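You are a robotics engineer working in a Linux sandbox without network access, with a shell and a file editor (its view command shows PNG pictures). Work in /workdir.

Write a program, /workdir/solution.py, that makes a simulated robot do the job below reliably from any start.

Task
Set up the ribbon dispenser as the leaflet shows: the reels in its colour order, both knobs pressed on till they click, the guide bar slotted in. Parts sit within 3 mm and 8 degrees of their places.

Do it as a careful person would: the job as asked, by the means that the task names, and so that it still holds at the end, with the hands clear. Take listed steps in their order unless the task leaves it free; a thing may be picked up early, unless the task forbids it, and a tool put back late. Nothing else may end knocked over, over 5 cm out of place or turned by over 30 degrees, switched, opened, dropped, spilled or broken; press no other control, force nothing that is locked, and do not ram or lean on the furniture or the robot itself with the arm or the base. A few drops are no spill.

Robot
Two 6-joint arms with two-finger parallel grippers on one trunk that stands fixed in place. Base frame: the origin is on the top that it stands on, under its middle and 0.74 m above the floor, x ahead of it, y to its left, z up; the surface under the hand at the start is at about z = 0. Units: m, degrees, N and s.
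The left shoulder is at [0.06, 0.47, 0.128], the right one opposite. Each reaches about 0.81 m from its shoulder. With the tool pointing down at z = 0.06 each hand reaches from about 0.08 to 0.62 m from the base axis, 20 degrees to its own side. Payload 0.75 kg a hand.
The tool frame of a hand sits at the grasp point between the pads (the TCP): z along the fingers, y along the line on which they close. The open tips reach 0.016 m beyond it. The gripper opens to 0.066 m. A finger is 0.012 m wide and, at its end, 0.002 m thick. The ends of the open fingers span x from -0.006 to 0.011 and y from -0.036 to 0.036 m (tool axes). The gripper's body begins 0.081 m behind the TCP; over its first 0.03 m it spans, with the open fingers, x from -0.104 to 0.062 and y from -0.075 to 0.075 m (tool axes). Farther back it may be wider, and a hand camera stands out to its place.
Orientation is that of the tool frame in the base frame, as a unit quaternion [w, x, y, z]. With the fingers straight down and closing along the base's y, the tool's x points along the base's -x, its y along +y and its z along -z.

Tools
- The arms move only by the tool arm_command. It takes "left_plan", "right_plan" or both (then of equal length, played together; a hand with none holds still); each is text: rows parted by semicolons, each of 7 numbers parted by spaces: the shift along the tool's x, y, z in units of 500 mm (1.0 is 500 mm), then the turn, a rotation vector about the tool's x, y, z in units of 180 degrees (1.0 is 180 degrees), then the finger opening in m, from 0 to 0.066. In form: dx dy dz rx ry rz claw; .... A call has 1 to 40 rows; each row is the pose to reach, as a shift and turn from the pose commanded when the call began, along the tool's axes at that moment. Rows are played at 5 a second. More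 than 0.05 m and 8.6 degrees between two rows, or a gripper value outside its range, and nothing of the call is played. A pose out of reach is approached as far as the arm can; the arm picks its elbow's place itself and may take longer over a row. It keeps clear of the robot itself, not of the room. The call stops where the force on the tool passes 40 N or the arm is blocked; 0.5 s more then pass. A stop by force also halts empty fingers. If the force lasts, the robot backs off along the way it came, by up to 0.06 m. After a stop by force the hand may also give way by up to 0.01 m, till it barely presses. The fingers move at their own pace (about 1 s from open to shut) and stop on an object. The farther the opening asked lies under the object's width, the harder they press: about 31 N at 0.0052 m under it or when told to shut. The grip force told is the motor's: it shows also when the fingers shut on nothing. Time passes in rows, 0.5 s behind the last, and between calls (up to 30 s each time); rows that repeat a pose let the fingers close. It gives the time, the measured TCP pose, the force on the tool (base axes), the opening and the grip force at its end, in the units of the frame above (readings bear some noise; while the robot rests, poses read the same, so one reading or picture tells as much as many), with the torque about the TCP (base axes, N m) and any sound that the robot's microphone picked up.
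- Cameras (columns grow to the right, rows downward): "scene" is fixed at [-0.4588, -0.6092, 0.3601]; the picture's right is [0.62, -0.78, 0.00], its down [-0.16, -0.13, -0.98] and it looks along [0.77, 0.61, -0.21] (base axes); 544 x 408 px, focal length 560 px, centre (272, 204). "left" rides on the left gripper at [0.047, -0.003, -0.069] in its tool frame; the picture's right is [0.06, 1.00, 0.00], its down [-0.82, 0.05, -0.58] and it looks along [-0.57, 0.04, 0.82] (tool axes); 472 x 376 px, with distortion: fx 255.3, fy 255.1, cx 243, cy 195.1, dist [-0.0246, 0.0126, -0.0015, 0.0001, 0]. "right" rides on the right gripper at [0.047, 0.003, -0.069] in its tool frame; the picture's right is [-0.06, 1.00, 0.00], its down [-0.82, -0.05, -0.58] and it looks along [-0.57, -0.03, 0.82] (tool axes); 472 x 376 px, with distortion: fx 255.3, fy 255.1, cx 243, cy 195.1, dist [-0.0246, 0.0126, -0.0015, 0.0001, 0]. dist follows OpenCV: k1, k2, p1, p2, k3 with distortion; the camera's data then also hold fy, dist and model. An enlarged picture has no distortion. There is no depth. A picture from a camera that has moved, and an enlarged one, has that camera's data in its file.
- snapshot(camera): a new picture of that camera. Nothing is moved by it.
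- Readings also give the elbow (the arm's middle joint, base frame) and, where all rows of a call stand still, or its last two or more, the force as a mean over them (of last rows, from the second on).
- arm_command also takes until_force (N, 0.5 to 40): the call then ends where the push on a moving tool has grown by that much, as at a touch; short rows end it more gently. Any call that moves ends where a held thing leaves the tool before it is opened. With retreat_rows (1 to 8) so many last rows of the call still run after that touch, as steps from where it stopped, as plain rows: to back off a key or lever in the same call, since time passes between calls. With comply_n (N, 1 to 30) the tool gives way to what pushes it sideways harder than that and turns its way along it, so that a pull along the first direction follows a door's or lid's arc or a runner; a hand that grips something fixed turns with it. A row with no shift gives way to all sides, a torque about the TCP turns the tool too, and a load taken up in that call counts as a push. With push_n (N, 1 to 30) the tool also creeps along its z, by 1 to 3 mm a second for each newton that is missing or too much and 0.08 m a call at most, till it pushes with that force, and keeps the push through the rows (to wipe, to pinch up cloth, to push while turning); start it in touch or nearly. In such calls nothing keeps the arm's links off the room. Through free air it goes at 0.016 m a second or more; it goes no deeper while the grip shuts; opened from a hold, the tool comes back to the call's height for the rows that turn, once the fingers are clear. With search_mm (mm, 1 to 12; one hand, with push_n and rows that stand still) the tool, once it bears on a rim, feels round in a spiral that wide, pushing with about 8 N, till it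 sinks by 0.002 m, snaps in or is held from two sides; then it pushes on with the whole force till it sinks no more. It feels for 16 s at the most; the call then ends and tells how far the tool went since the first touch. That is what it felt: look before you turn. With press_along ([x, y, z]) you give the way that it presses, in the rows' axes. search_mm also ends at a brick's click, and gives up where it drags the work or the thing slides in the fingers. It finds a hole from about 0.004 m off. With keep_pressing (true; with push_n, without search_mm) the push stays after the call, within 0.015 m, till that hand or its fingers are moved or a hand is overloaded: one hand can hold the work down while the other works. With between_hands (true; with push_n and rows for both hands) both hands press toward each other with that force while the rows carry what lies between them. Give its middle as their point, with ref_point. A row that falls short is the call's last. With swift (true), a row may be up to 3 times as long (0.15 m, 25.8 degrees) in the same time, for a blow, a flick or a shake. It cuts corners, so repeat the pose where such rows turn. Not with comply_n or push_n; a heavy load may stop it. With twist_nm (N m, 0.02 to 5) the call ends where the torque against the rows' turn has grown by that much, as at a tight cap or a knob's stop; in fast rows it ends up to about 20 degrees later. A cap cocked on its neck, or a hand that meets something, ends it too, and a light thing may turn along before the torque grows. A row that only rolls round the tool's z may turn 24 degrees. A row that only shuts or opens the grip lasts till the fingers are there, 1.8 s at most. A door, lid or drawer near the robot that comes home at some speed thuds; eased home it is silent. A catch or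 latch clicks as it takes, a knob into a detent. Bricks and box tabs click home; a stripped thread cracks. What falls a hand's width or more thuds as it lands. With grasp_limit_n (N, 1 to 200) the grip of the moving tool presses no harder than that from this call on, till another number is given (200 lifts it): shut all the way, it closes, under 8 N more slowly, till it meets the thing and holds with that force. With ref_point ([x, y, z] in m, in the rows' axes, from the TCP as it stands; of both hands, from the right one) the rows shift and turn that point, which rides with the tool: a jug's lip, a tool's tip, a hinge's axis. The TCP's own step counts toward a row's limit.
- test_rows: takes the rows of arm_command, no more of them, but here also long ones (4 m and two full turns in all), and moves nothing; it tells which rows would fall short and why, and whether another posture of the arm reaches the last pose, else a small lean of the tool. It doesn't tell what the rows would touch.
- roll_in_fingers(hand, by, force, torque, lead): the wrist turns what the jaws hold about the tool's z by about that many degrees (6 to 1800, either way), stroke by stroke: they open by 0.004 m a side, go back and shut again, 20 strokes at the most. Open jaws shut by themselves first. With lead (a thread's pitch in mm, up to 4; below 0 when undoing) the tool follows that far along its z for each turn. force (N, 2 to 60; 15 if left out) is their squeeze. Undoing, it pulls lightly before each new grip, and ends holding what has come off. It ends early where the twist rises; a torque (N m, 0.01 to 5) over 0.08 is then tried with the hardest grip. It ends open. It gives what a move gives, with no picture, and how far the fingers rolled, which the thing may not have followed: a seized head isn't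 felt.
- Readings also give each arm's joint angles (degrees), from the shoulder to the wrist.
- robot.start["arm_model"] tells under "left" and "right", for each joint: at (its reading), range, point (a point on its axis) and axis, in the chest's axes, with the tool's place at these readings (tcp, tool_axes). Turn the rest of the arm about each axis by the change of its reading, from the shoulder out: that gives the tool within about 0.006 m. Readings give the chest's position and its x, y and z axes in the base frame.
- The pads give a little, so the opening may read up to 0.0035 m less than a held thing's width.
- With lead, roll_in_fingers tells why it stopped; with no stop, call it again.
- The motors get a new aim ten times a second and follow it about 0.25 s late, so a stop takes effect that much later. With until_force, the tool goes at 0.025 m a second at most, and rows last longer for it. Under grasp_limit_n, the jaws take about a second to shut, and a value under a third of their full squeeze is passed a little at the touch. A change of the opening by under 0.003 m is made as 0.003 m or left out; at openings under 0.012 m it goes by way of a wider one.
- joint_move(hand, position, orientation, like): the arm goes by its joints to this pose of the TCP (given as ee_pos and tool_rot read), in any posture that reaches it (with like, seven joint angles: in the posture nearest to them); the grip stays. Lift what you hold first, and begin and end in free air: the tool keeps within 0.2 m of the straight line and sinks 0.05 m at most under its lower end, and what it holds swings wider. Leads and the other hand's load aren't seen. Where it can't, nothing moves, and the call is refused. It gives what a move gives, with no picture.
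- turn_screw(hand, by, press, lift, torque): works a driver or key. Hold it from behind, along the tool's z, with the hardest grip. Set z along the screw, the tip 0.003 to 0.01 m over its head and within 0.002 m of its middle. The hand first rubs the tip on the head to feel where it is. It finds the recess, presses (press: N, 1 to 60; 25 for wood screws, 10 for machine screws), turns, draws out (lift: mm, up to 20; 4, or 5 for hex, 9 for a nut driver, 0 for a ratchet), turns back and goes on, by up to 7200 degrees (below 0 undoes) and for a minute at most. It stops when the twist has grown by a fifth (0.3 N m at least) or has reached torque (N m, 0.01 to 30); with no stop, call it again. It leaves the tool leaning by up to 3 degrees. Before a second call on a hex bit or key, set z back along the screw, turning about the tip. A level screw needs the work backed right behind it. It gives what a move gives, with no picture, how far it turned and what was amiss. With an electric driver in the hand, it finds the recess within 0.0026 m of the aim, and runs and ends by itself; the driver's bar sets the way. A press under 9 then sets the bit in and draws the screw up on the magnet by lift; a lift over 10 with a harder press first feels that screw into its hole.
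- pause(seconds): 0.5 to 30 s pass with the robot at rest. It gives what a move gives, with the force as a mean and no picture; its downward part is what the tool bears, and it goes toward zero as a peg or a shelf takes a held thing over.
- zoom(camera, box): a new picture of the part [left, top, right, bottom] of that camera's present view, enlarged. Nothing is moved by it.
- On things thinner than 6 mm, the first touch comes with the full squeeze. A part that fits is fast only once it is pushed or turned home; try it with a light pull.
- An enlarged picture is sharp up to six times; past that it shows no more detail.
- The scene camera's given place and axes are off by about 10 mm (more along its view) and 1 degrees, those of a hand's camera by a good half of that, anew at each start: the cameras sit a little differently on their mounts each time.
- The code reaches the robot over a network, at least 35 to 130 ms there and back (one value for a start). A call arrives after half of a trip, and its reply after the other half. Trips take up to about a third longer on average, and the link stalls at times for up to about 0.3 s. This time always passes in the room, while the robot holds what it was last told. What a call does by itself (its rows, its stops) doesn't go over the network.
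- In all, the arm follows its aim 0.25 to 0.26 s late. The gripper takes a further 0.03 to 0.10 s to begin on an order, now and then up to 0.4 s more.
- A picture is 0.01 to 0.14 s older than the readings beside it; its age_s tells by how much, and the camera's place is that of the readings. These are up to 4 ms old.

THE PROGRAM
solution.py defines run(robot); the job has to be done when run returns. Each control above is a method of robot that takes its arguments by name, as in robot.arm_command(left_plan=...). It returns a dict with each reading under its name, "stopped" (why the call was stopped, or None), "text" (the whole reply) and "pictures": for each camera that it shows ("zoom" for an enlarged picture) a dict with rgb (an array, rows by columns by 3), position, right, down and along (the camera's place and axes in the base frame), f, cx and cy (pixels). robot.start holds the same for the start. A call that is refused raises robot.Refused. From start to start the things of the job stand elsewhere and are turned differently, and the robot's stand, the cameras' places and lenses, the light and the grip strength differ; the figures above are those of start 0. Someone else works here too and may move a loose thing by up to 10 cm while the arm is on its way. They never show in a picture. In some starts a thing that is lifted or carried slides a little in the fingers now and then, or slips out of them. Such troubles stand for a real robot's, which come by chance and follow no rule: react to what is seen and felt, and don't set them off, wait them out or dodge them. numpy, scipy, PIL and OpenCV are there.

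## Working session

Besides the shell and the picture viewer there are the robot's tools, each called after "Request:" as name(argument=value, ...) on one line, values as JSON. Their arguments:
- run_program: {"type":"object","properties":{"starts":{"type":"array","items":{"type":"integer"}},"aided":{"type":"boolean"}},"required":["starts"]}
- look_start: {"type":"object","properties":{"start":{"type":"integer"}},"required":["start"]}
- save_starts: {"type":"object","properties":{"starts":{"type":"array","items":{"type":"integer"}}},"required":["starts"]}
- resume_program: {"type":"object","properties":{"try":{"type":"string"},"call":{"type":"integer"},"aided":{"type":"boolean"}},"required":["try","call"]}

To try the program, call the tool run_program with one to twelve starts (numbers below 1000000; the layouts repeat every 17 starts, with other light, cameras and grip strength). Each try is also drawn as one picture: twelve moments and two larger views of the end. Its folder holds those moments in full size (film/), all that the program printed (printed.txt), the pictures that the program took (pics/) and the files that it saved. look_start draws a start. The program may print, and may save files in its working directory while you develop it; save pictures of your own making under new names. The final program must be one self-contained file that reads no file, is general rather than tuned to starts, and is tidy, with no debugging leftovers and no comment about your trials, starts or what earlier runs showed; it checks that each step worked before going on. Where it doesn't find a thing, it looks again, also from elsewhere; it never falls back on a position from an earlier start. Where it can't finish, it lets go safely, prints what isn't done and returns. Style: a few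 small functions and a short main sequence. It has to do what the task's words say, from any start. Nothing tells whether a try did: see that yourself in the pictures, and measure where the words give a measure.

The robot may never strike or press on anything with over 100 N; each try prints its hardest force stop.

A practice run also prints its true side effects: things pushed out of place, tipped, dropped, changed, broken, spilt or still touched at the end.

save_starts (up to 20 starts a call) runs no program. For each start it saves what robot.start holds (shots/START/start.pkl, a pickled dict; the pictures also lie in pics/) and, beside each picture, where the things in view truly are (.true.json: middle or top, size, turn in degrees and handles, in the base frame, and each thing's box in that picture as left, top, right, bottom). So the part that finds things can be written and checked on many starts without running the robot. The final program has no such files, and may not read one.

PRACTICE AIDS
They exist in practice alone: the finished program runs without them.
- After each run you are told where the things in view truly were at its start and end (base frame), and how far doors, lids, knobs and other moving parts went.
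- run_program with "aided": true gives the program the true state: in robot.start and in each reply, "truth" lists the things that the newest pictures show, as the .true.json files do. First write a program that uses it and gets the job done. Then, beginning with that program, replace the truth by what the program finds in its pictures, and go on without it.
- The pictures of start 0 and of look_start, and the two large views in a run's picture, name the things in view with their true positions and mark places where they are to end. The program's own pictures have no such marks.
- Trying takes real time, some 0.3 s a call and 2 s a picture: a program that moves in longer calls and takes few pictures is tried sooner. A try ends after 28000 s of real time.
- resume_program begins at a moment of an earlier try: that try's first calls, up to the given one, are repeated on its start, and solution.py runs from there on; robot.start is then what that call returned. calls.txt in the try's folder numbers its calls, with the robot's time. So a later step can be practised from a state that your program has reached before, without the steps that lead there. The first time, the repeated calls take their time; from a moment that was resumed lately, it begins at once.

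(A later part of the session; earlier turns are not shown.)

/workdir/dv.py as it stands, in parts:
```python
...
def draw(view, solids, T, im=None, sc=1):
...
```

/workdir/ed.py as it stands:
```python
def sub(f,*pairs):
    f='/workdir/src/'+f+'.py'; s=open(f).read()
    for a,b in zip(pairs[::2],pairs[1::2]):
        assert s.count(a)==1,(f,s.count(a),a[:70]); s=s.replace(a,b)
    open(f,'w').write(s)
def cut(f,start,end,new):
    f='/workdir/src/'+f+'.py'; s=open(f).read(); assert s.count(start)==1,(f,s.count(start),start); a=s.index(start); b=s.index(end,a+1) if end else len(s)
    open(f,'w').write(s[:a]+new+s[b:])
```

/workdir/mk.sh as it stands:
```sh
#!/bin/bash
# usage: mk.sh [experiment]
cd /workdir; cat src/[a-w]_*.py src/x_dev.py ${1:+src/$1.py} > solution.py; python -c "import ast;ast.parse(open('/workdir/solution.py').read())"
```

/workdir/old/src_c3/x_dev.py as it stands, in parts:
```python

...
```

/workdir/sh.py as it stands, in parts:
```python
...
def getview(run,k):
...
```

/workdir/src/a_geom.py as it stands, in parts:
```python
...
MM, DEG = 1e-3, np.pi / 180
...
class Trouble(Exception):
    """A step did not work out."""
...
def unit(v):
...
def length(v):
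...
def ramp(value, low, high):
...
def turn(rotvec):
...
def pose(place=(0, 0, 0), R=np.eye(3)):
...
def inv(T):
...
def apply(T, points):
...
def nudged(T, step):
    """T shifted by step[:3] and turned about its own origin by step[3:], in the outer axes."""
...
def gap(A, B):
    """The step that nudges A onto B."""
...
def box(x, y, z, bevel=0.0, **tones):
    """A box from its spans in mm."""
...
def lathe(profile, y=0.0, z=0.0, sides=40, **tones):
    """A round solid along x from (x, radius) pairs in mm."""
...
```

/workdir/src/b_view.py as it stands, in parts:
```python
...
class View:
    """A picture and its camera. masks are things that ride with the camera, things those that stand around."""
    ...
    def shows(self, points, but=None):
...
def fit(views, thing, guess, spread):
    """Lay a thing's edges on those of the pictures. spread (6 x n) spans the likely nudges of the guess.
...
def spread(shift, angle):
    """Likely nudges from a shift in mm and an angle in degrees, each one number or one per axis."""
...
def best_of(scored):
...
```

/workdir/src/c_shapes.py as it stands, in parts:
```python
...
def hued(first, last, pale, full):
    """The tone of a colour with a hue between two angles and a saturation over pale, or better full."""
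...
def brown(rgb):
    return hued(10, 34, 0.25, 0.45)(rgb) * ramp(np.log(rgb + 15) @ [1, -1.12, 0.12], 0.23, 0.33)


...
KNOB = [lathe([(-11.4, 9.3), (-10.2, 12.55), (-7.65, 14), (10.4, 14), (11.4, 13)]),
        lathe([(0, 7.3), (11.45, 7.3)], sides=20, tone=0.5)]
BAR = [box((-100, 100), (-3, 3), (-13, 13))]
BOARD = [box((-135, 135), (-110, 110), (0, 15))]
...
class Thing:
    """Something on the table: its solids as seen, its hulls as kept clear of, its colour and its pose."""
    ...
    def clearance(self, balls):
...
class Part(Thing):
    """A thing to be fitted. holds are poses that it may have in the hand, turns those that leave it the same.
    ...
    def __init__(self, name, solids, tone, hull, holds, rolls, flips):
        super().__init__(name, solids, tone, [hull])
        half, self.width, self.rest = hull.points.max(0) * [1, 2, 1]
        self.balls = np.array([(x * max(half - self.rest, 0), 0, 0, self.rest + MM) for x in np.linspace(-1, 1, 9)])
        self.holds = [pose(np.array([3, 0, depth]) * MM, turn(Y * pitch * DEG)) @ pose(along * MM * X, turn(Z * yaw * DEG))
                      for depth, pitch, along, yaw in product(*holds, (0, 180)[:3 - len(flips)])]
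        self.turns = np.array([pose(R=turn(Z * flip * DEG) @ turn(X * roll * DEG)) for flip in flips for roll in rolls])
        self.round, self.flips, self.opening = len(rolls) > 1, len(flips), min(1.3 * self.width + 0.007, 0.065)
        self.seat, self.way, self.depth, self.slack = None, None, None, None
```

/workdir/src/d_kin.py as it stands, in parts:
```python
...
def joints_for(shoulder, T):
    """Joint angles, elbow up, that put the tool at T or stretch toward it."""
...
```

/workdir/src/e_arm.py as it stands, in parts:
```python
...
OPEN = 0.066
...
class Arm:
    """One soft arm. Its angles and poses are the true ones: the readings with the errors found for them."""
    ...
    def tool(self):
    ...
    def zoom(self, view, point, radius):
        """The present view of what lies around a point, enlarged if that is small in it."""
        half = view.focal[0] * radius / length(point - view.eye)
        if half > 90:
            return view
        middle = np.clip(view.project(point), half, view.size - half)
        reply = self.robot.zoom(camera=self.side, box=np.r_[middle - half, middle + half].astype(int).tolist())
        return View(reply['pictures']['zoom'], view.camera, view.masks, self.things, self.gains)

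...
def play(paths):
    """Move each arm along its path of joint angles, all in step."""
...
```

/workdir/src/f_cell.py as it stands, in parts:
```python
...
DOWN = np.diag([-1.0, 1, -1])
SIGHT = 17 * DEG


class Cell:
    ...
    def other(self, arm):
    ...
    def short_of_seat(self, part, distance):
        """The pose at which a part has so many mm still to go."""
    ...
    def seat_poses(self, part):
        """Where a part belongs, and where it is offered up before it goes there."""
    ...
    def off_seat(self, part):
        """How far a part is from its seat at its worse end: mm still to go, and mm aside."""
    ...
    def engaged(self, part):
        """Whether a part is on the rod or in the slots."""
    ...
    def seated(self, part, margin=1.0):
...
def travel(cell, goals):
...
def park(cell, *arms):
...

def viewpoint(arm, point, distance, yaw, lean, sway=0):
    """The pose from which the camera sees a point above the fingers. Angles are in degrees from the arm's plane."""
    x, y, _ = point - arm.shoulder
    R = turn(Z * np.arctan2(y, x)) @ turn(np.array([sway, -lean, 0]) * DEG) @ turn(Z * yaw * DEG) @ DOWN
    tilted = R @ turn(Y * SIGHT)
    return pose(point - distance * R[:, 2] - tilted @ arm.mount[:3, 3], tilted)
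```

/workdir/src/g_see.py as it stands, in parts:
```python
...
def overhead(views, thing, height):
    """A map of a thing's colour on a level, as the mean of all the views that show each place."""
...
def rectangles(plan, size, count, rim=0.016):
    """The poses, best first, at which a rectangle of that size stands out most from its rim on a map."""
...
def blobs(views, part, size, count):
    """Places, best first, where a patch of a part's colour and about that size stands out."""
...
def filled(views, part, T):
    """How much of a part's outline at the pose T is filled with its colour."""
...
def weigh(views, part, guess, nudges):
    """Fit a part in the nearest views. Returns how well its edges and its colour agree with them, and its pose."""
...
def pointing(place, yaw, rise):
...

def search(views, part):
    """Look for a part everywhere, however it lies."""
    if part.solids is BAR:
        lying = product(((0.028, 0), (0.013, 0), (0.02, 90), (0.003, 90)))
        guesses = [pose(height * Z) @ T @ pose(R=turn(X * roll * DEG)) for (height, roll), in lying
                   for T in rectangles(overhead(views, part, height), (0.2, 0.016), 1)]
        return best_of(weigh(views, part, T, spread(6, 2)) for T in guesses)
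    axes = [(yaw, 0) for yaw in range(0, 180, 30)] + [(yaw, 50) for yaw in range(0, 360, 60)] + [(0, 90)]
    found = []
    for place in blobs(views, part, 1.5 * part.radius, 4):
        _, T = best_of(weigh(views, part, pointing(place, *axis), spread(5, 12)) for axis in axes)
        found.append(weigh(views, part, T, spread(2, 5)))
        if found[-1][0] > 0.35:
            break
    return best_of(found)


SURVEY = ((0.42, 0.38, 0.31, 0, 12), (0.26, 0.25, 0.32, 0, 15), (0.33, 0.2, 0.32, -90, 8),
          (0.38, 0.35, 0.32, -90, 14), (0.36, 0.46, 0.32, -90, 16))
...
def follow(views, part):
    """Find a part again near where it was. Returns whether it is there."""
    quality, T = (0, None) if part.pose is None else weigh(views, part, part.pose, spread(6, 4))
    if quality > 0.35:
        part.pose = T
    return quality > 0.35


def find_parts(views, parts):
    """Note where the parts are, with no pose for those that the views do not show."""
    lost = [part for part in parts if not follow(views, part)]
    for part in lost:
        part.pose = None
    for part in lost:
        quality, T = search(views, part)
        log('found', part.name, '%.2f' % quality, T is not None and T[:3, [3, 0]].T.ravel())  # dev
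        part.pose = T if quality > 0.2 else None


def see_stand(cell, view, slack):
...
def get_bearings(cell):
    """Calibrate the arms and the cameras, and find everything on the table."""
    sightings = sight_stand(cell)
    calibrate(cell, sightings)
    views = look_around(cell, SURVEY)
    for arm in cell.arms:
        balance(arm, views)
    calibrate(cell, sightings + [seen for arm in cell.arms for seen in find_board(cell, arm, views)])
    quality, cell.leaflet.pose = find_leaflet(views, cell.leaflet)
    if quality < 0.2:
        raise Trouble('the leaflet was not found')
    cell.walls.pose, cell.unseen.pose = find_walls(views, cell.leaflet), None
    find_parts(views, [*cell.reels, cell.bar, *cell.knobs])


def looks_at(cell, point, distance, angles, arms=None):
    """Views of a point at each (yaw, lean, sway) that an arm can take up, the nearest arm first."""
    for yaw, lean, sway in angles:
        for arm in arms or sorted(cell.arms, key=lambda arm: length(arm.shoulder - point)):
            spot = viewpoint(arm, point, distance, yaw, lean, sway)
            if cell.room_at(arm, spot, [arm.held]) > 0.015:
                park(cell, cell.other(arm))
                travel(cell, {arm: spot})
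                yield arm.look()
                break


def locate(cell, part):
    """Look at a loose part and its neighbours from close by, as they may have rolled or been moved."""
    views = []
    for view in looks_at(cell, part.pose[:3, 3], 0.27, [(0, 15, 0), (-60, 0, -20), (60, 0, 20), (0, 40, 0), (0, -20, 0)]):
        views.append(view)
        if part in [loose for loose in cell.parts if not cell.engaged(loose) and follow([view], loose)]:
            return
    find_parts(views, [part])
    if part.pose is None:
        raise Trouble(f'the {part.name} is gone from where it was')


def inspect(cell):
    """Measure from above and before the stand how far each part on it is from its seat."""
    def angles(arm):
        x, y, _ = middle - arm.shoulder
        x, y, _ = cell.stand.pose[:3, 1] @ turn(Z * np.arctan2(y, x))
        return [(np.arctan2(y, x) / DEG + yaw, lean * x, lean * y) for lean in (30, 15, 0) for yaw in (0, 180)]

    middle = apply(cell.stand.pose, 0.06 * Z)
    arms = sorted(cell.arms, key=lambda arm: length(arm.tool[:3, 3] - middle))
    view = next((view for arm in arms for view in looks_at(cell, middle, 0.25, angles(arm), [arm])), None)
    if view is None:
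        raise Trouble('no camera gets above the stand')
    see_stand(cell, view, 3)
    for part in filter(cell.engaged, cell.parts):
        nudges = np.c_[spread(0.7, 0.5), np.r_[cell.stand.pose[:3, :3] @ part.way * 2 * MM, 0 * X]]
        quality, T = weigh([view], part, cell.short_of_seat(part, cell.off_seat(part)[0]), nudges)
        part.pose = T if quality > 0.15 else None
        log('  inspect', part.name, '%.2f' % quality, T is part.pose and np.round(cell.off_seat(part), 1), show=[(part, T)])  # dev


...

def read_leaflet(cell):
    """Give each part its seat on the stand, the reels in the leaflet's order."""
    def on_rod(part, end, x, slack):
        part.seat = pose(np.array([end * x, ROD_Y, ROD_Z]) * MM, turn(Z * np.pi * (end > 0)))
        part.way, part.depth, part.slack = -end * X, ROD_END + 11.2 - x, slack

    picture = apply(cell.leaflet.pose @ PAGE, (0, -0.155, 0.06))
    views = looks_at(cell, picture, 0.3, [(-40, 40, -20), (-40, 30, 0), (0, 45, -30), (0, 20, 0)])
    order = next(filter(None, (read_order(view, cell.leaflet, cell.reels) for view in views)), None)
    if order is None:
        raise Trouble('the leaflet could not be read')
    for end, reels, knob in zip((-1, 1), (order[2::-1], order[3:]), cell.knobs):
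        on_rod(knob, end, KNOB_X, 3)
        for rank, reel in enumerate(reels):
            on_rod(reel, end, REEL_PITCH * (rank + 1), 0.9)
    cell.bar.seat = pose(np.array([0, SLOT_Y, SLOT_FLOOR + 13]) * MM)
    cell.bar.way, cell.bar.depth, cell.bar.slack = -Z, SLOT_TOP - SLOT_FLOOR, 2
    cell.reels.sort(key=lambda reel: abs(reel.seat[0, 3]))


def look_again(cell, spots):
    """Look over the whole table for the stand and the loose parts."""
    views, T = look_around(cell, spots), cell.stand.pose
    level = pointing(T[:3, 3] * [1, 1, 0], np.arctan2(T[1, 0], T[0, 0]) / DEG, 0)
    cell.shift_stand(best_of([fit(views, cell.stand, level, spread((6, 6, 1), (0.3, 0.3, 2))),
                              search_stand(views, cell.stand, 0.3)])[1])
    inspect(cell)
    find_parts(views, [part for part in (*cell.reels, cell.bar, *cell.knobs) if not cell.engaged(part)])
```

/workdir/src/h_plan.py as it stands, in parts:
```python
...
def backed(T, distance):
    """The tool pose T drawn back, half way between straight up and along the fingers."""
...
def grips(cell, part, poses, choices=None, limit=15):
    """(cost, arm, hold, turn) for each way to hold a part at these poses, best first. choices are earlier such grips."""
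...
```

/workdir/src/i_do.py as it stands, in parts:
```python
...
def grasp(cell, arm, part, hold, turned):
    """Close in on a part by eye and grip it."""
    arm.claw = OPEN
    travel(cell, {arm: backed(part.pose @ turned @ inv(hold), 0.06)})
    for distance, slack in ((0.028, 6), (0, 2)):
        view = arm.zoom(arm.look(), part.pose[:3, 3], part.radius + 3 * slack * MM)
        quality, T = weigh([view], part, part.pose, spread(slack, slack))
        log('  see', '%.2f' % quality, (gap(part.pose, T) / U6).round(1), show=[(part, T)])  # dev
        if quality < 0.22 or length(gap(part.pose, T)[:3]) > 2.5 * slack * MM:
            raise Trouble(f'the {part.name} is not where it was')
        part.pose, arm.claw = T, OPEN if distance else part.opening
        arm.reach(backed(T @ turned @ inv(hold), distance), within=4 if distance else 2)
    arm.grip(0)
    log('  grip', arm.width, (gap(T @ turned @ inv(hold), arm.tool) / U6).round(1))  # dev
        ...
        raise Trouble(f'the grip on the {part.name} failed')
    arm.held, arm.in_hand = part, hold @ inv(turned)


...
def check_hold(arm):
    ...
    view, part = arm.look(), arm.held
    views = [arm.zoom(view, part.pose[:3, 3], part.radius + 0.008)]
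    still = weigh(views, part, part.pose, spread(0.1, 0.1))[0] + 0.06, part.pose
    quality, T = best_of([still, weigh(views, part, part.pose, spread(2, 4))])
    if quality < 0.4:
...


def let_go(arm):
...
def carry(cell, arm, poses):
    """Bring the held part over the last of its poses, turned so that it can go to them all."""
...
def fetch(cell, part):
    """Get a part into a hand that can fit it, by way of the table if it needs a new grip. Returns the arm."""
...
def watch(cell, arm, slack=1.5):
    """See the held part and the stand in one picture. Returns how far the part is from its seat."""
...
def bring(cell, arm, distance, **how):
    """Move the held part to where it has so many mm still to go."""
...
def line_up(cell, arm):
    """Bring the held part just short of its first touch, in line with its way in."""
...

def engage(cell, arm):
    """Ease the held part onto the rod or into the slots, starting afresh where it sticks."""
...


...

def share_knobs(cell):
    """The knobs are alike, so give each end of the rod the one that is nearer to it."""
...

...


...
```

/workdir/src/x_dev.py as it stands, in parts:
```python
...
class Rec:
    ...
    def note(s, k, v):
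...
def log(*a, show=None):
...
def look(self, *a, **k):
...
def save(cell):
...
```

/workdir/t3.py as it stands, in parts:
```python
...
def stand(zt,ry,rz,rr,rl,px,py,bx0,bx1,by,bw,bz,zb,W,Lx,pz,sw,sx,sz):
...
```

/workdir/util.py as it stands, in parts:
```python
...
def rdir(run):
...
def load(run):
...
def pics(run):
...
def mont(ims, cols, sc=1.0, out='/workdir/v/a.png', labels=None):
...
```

View /workdir/v/a.png

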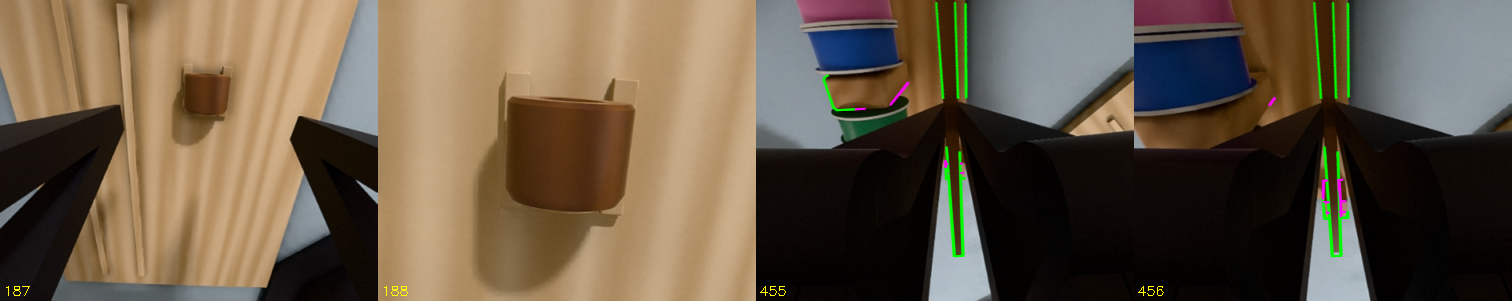

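```bash
cd /workdir && cp -r src old/src_016 && cat > t38.py <<'E'
"""hole cue on the logged zoom pictures of loose knobs"""
from sh import *
import re
HOLE=Thing('hole',[lathe([(11.3,7.3),(11.4,7.3)],tone=0.5)],brown)
knob=Part('knob', KNOB, brown, KNOB[0], [[10], [0], [0]], range(0,360,10), [0])
def zview(run,k):
    v,_=getview(run,k-1); P=pics(run); d=[x[1] for n,kw,x in load(run) if n=='note' and kw=='view' and x[0]==k-1][0]
    return View(P[k],v.camera,v.masks,[],d['gains'])
if __name__=='__main__':
  ims=[];lab=[]
  for s in (0,5,6,12):
    run=(16,s); shows={x[0]:x[1] for n,kw,x in load(run) if n=='note' and kw=='show'}
    for l in open(rdir(run)+'/log.txt'):
        if ' examine ' not in l: continue
        k=int(l.split()[2][1:]); v=zview(run,k); T=shows[k][0][1]
        ends=[weigh([v],knob,T@pose(R=turn(Z*f)),spread(1.5,4)) for f in (0,np.pi)]
        ends.sort(key=lambda e:-e[1][:3,0]@unit(v.eye-e[1][:3,3])); T=ends[0][1]
        c=T[:3,0]@unit(v.eye-apply(T,0.0114*X)); q,H=fit([v],HOLE,T,spread(0.3,1))
        print(s,k,'cos %.2f'%c,'facing %.2f away %.2f hole %.2f'%(ends[0][0],ends[1][0],q))
        ims.append(draw(v,None,sc=0.5)); lab.append('%d %d %.2f'%(s,k,q))
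  mont(ims,7,labels=lab)
E
python t38.py | head -30
```

```text
0 124 cos 0.37 facing 0.52 away 0.80 hole 0.11
0 146 cos 0.57 facing 0.46 away 0.83 hole 0.05
5 137 cos 0.45 facing 0.52 away 0.81 hole 0.17
5 159 cos 0.36 facing 0.49 away 0.78 hole 0.08
5 181 cos 0.27 facing 0.48 away 0.77 hole 0.09
6 134 cos 0.36 facing 0.55 away 0.79 hole 0.06
6 170 cos 0.36 facing 0.47 away 0.70 hole 0.08
12 128 cos 0.47 facing 0.53 away 0.84 hole 0.07
12 186 cos 0.43 facing 0.49 away 0.79 hole 0.07
12 202 cos 0.44 facing 0.49 away 0.80 hole 0.08
12 230 cos 0.00 facing 0.55 away 0.38 hole 0.40
12 248 cos 0.00 facing 0.54 away 0.37 hole 0.40
12 266 cos 0.00 facing 0.54 away 0.40 hole 0.40
12 294 cos -0.01 facing 0.49 away 0.43 hole 0.40
12 312 cos 0.01 facing 0.50 away 0.40 hole 0.39
12 340 cos 0.00 facing 0.55 away 0.39 hole 0.40
12 396 cos 0.34 facing 0.67 away 0.50 hole 0.78
12 407 cos 0.28 facing 0.43 away 0.41 hole 0.58
12 409 cos 0.47 facing 0.65 away 0.54 hole 0.79
```

View /workdir/v/a.png

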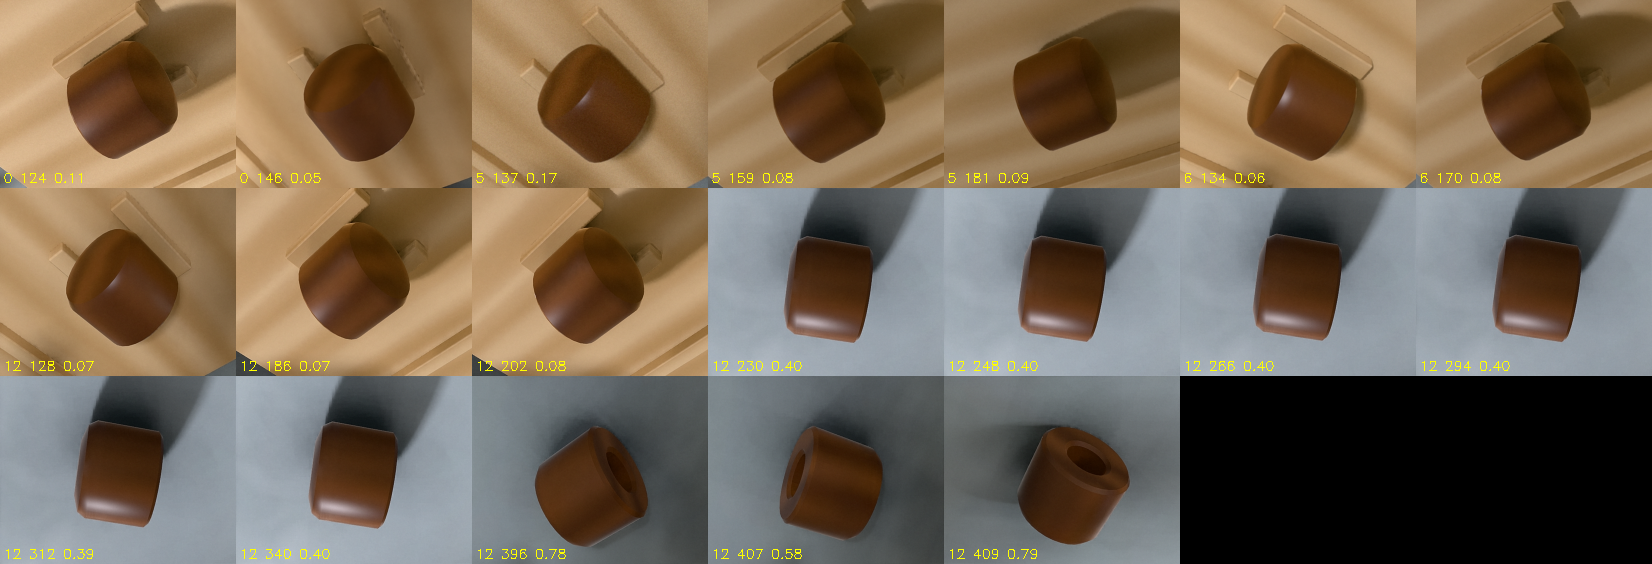

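```bash
cd /workdir && cat > t39.py <<'E'
from t38 import *
run=(16,12); shows={x[0]:x[1] for n,kw,x in load(run) if n=='note' and kw=='show'}
ims=[]
for k,f in ((230,0),(230,np.pi),(234,np.pi),(409,0)):
    v=zview(run,k); T=shows[k][0][1]; q,T=weigh([v],knob,T@pose(R=turn(Z*f)),spread(3,6)); q,T=weigh([v],knob,T,spread(1,3)); print(q,filled([v],knob,T),T[:3,3],T[:3,0])
    im=draw(v,None,sc=1.5); draw(v,knob,T,im,1.5); ims.append(im[40:520,130:600])
mont(ims,4)
E
python t39.py | head
```

```text
0.5466168360400078 0.9424776 [0.1033 0.1168 0.0091] [-0.9999 -0.0101 -0.0106]
0.3948173385737961 0.92694116 [0.1028 0.1159 0.0091] [ 1.    -0.003  0.005]
0.26203887460736475 0.890926 [0.1041 0.1206 0.0109] [ 0.9937 -0.0136  0.111 ]
0.6509260011081045 0.99331266 [ 0.3316 -0.0445  0.0133] [ 0.5024 -0.8646  0.0005]
```

View /workdir/v/a.png

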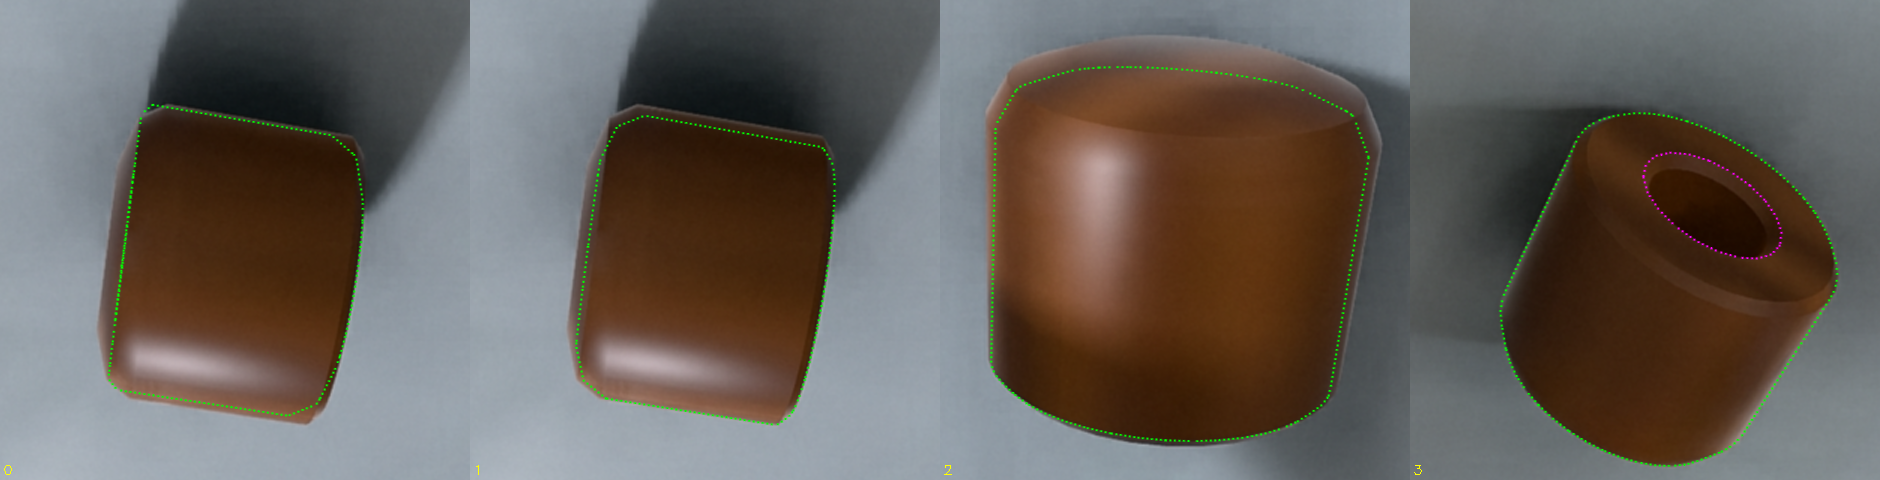

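```bash
cd /workdir && python - <<'E'
from ed import *
sub('c_shapes',"""    return hued(10, 34, 0.25, 0.45)(rgb) * ramp(np.log(rgb + 15) @ [1, -1.12, 0.12], 0.23, 0.33)""",
"""    redness = np.log(rgb + 15) @ [1, -1.12, 0.12]
    return 0.8 * hued(10, 34, 0.25, 0.45)(rgb) * ramp(redness, 0.23, 0.33) + 0.2 * ramp(redness, -0.06, 0.06)""")
E
python t39.py | head; python t38.py | head -30; python t39.py >/dev/null
```

```text
0.5563153609843393 0.9531462 [0.1033 0.1168 0.0091] [-0.9999 -0.0099 -0.0107]
0.760665224591857 0.9468227 [0.1017 0.1208 0.014 ] [ 1.     -0.0047 -0.006 ]
0.713966474707461 0.9093695 [0.1017 0.1205 0.0146] [1.     0.0016 0.0082]
0.8097905681715031 0.9939626 [ 0.3317 -0.0445  0.0134] [ 0.504  -0.8637 -0.0008]
0 124 cos 0.37 facing 0.51 away 0.79 hole 0.11
0 146 cos 0.57 facing 0.45 away 0.82 hole 0.05
5 137 cos 0.45 facing 0.52 away 0.81 hole 0.17
5 159 cos 0.36 facing 0.48 away 0.76 hole 0.08
5 181 cos 0.27 facing 0.48 away 0.75 hole 0.09
6 134 cos 0.36 facing 0.56 away 0.79 hole 0.07
6 170 cos 0.36 facing 0.45 away 0.68 hole 0.08
12 128 cos 0.47 facing 0.53 away 0.85 hole 0.07
12 186 cos 0.42 facing 0.53 away 0.77 hole 0.07
12 202 cos 0.45 facing 0.48 away 0.79 hole 0.07
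12 230 cos -0.04 facing 0.49 away 0.77 hole 0.40
12 248 cos 0.00 facing 0.56 away 0.75 hole 0.40
12 266 cos 0.00 facing 0.58 away 0.74 hole 0.40
12 294 cos 0.00 facing 0.59 away 0.79 hole 0.40
12 312 cos -0.04 facing 0.50 away 0.74 hole 0.39
12 340 cos 0.00 facing 0.58 away 0.78 hole 0.40
12 396 cos 0.34 facing 0.83 away 0.70 hole 0.78
12 407 cos 0.35 facing 0.44 away 0.39 hole 0.45
12 409 cos 0.47 facing 0.80 away 0.67 hole 0.79
```

View /workdir/v/a.png

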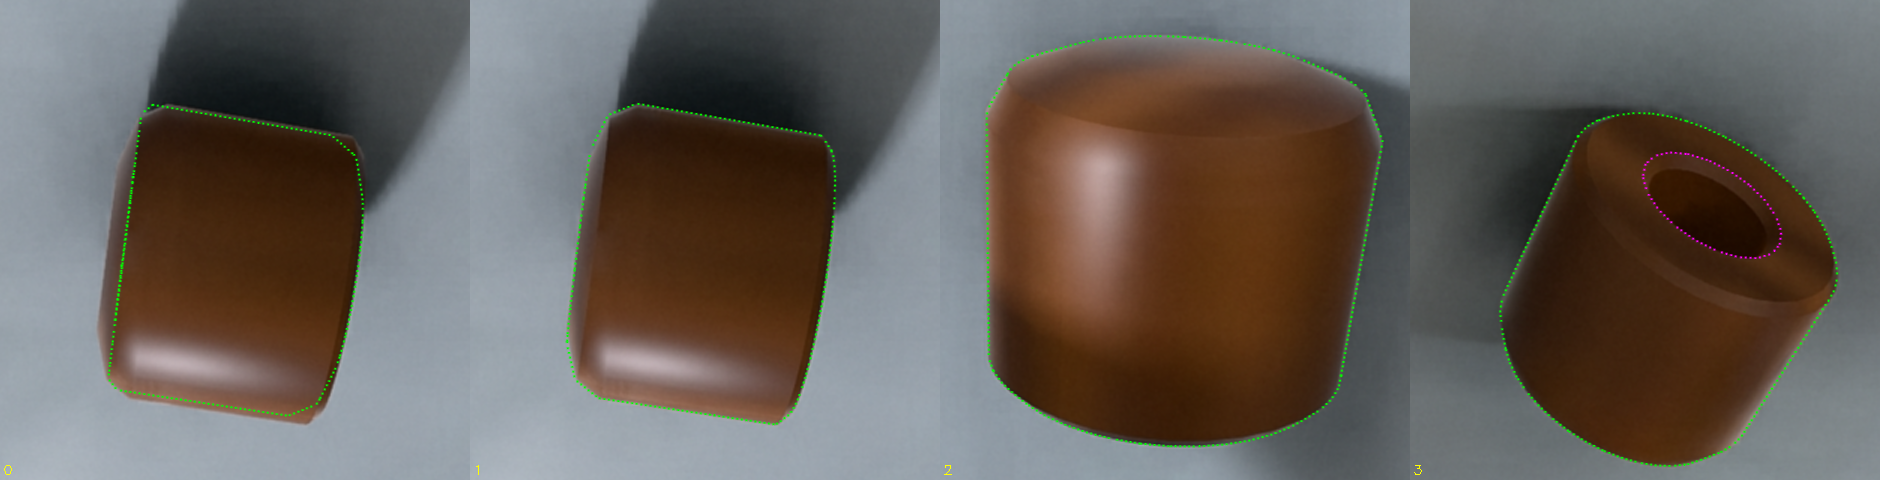

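```bash
cd /workdir && python - <<'E'
from ed import *
sub('c_shapes',"""BAR = [box(""","""HOLE = [lathe([(11.3, 7.3), (11.4, 7.3)], tone=0.5)]
BAR = [box(""",
"""        self.seat, self.way, self.depth, self.slack = None, None, None, None""",
"""        self.freedom = np.array([1, 1, self.round, self.round, self.round, 1])
        self.seat, self.way, self.depth, self.slack = None, None, None, None""")
sub('e_arm',"if half > 90:","if half > 105:")
sub('f_cell',"SIGHT = 17 * DEG\n","","yaw, lean, sway=0):","yaw, lean, sway, sight=17):","turn(Y * SIGHT)","turn(Y * sight * DEG)")
cut('g_see','def search(views, part):','SURVEY = (','''def guess_bar(views, bar):
    for height, roll in ((0.028, 0), (0.013, 0), (0.003, 90), (0.018, 90), (0.027, 90), (0.055, 0)):
        for T in rectangles(overhead(views, bar, height), (0.2, 0.016), 1):
            yield weigh(views, bar, pose(height * Z) @ T @ pose(R=turn(X * roll * DEG)), spread(6, 2))[1]


def guess_round(views, part):
    axes = [(yaw, 0) for yaw in range(0, 180, 30)] + [(yaw, 50) for yaw in range(0, 360, 60)] + [(0, 90)]
    for place in blobs(views, part, 1.5 * part.radius, 8):
        yield best_of(weigh(views, part, pointing(place, *axis), spread(5, 12)) for axis in axes)[1]


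def search(cell, views, part):
    """Look for a part wherever there is room for it, however it lies."""
    found = []
    for guess in (guess_round if part.round else guess_bar)(views, part):
        quality, T = weigh(views, part, guess, spread(2, 5 if part.round else 1))
        if cell.clearance(np.r_[T[:3, 3], 0][None]) > (0.005 if part.round else -0.004):
            found.append((quality, T))
        if best_of(found)[0] > (0.35 if part.round else 0.6):
            break
    return best_of(found)


''')
sub('g_see',"weigh(views, part, part.pose, spread(6, 4))","weigh(views, part, part.pose, spread(6, 4) * part.freedom)",
"def find_parts(views, parts):","def find_parts(cell, views, parts):","search(views, part)\n        log","search(cell, views, part)\n        log",
"find_parts(views, [*cell","find_parts(cell, views, [*cell","find_parts(views, [part])","find_parts(cell, views, [part])","find_parts(views, [part for","find_parts(cell, views, [part for",
'''    """Views of a point at each (yaw, lean, sway) that an arm can take up, the nearest arm first."""
    for yaw, lean, sway in angles:''','''    """Views of a point at each set of viewpoint angles that an arm can take up, the nearest arm first."""
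    for angle in angles:''',"viewpoint(arm, point, distance, yaw, lean, sway)\n            if cell","viewpoint(arm, point, distance, *angle)\n            if cell")
cut('g_see','def inspect(cell):','def read_leaflet(','''def view_stand(cell):
    """A view of the whole stand from above and before it."""
    def angles(arm):
        x, y, _ = middle - arm.shoulder
        x, y, _ = cell.stand.pose[:3, 1] @ turn(Z * np.arctan2(y, x))
        return [(np.arctan2(y, x) / DEG + yaw, lean * x, lean * y, 8) for lean in (30, 15, 0) for yaw in (0, 180)]

    middle = apply(cell.stand.pose, 0.06 * Z)
    for arm in sorted(cell.arms, key=lambda arm: length(arm.tool[:3, 3] - middle)):
        for view in looks_at(cell, middle, 0.29, angles(arm), [arm]):
            return arm.zoom(view, middle, 0.115)
    raise Trouble('no camera gets above the stand')


def inspect(cell):
    """Measure how far each part on the stand is from its seat, and look there for those that are missing."""
    view = view_stand(cell)
    see_stand(cell, view, 3)
    for part in cell.parts:
        nudges = np.c_[spread(0.7, 0.4), np.r_[cell.stand.pose[:3, :3] @ part.way * 1.5 * MM, 0 * X]]
        if not (part.pose is None or cell.engaged(part)) and part not in cell.reels:  # dev
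            log('  absent', part.name, '%.2f' % weigh([view], part, cell.short_of_seat(part, 0), nudges)[0])  # dev
        if part.pose is None or cell.engaged(part):
            guesses = [cell.short_of_seat(part, far) for far in np.arange(0, part.depth, 4)]
            if part is cell.bar:
                guesses[1:] = [cell.short_of_seat(part, part.depth / 2) @ pose(R=turn(Y * tilt)) for tilt in (-0.1, 0.1)]
            quality, T = best_of(weigh([view], part, guess, nudges) for guess in guesses if filled([view], part, guess) > 0.4)
            part.pose = T if quality > (0.3 if part.pose is None else 0.15) else None
            log('  inspect', part.name, '%.2f' % quality, part.pose is not None and np.round(cell.off_seat(part), 1), show=[(part, T)])  # dev


def examine(cell, knob):
    """Make out which way a knob's hole faces, from a close look at one of its ends."""
    place, axes = knob.pose[:3, 3], [(yaw, 0) for yaw in range(0, 360, 30)] + [(0, 90), (0, -90)]
    for view in looks_at(cell, place, 0.19, [(0, 40, 0), (90, 0, 35), (-90, 0, -35), (0, -25, 0), (0, 20, 25), (0, 20, -25)]):
        views = [view.arm.zoom(view, place, 0.03)]
        _, T = best_of(weigh(views, knob, pointing(place, *axis), spread(4, 10)) for axis in axes)
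        away, facing = sorted((weigh(views, knob, T @ pose(R=turn(Z * flip)), spread(2, 5)) for flip in (0, np.pi)),
                              key=lambda end: end[1][:3, 0] @ (view.eye - place))
        hole, _ = fit(views, Thing('hole', HOLE, brown), facing[1], spread(0.3, 1))
        quality, T = facing if hole > 0.33 else away
        log('  examine %.2f %.2f hole %.2f' % (facing[0], away[0], hole), T[:3, 0] @ unit(view.eye - place), show=[(knob, T)])  # dev
        if quality > 0.4 and abs(T[:3, 0] @ unit(view.eye - place)) > 0.3:
            knob.pose = T
            return
    raise Trouble('the hole of the knob was not found')


''')
sub('g_see',"""        hole, _ = fit(views, Thing('hole', HOLE, brown)""","""        views[0].things = []
        hole, _ = fit(views, Thing('hole', HOLE, brown)""")
sub('i_do',"""    arm.claw = OPEN
    travel(cell, {arm: backed(part.pose""","""    arm.claw = min(part.opening + 0.016, OPEN)
    travel(cell, {arm: backed(part.pose""",
"part.pose, spread(slack, slack))","part.pose, spread(slack, slack) * part.freedom)",
"T, OPEN if distance else part.opening","T, arm.claw if distance else part.opening",
"    arm.held, arm.in_hand = part, hold @ inv(turned)","    arm.held, arm.in_hand = part, nudged(hold @ inv(turned), (inv(arm.tool) @ T - hold)[:3, 3] * [1, 0, 1])",
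"[0] + 0.06, part.pose","[0] + (0.06 if part.round else 0.03), part.pose")
cut('i_do','def engage(cell, arm):','def share_knobs(','''def thread(cell, arm):
    """Ease the lined-up part onto the rod."""
    for push in (7, 10):
        bring(cell, arm, arm.held.depth - push, pace=0.003)
        if watch(cell, arm)[1] > 1.5 or cell.engaged(arm.held):
            return


def slide_home(cell, arm):
    """Slide the held part along the rod to its seat, making up for what friction holds back."""
    left, extra = watch(cell, arm)[0], 0
    for _ in range(10):
        if abs(left) < arm.held.slack:
            return
        goal = max(left - 30, 4) if left > 9 else 0
        bring(cell, arm, goal - extra, pace=0.006)
        left = watch(cell, arm)[0]
        extra = np.clip(extra + 0.6 * (left - goal), -3, 4)


def rock(cell, arm, distance):
    """Lower the held bar till it has so many mm to go, rocking it so that neither end stays caught."""
    start, shares = arm.tool, np.linspace(0, 1, 25)[1:]
    step = gap(start, cell.short_of_seat(arm.held, distance) @ inv(arm.in_hand))
    sways = np.sin(np.outer(shares, [6, 8, 0]) * np.pi) * [3, 1.2, 0] * MM @ cell.stand.pose[:3, :3].T
    play({arm: [joints_for(arm.shoulder, nudged(nudged(start, share * step), sway)) for share, sway in zip(shares, sways)]})
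    arm.held.pose = arm.tool @ arm.in_hand
    log('  rock', distance, np.round(cell.off_seat(arm.held), 1), Rec.it.last[arm.side + '_force'])  # dev
    arm.look()  # dev


def engage(cell, arm):
    """Get the held part onto the rod or into the slots, starting afresh where it sticks."""
    carry(cell, arm, cell.seat_poses(arm.held))
    watch(cell, arm, 3)
    for _ in range(4):
        line_up(cell, arm)
        if arm.held.round:
            thread(cell, arm)
        else:
            rock(cell, arm, 11)
        if cell.engaged(arm.held):
            return
    raise Trouble(f'the {arm.held.name} did not go in')


def regrasp(cell, part):
    """Grip a part that is on its way to its seat. Returns the arm."""
    for _, arm, hold, turned in grips(cell, part, [part.pose, cell.short_of_seat(part, 0)], limit=30):
        park(cell, cell.other(arm))
        grasp(cell, arm, part, hold, turned)
        return arm
    raise Trouble(f'no grip on the {part.name}')


def place(cell, part):
    """Put a part into its seat, unless it is there."""
    for _ in range(3):
        if cell.seated(part):
            return
        if part.pose is None:
            raise Trouble(f'the {part.name} has not been found')
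        if cell.engaged(part):
            arm = regrasp(cell, part)
        else:
            arm = fetch(cell, part)
            engage(cell, arm)
        if part.round:
            slide_home(cell, arm)
        else:
            rock(cell, arm, -4)
        let_go(arm)
        inspect(cell)
        save(cell)  # dev
    if not cell.seated(part):
        raise Trouble(f'the {part.name} does not stay in its seat')


''')
E
cat >> src/x_dev.py <<'E'
_zoom = Arm.zoom
def zoom(self, view, *a):
    v = _zoom(self, view, *a)
    if v is not view: Rec.it.note('view', (Rec.it.np, dict(camera=v.camera, gains=self.gains, masks=[m.pose for m in v.masks], tool=self.tool, things=[(t.name, t.pose) for t in self.things])))
    return v
Arm.zoom = zoom
E
./mk.sh; python -c "import solution"; cat res.py; for s in 0 5 6 12; do python res.py 16 $s | tail -4; done
```

```text
"""res.py run start [call] exp : build solution.py resuming from the cell saved at that call (lists saves without a call)"""
from util import *
import sys, base64, zlib, subprocess
run=(int(sys.argv[1]),int(sys.argv[2])); S={v[0]:v[1] for n,kw,v in load(run) if n=='note' and kw=='cell'}
if len(sys.argv)<4: print(list(S)); sys.exit()
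subprocess.run(['./mk.sh',sys.argv[4]])
open('solution.py','a').write('\nSTATE=%r\nCALL=%d\n'%(base64.b64encode(zlib.compress(pickle.dumps(S[int(sys.argv[3])]))),int(sys.argv[3])))
[51, 87, 124, 176, 209, 246, 276, 316, 362, 382, 428, 466, 505]
[51, 92, 131, 171, 218, 257, 308, 348, 399, 441, 459, 555]
[54, 88, 123, 159, 192, 250, 286, 301, 364, 404, 423]
[52, 86, 127, 159, 201, 251, 282, 298, 352, 402, 938, 958, 1036]
```

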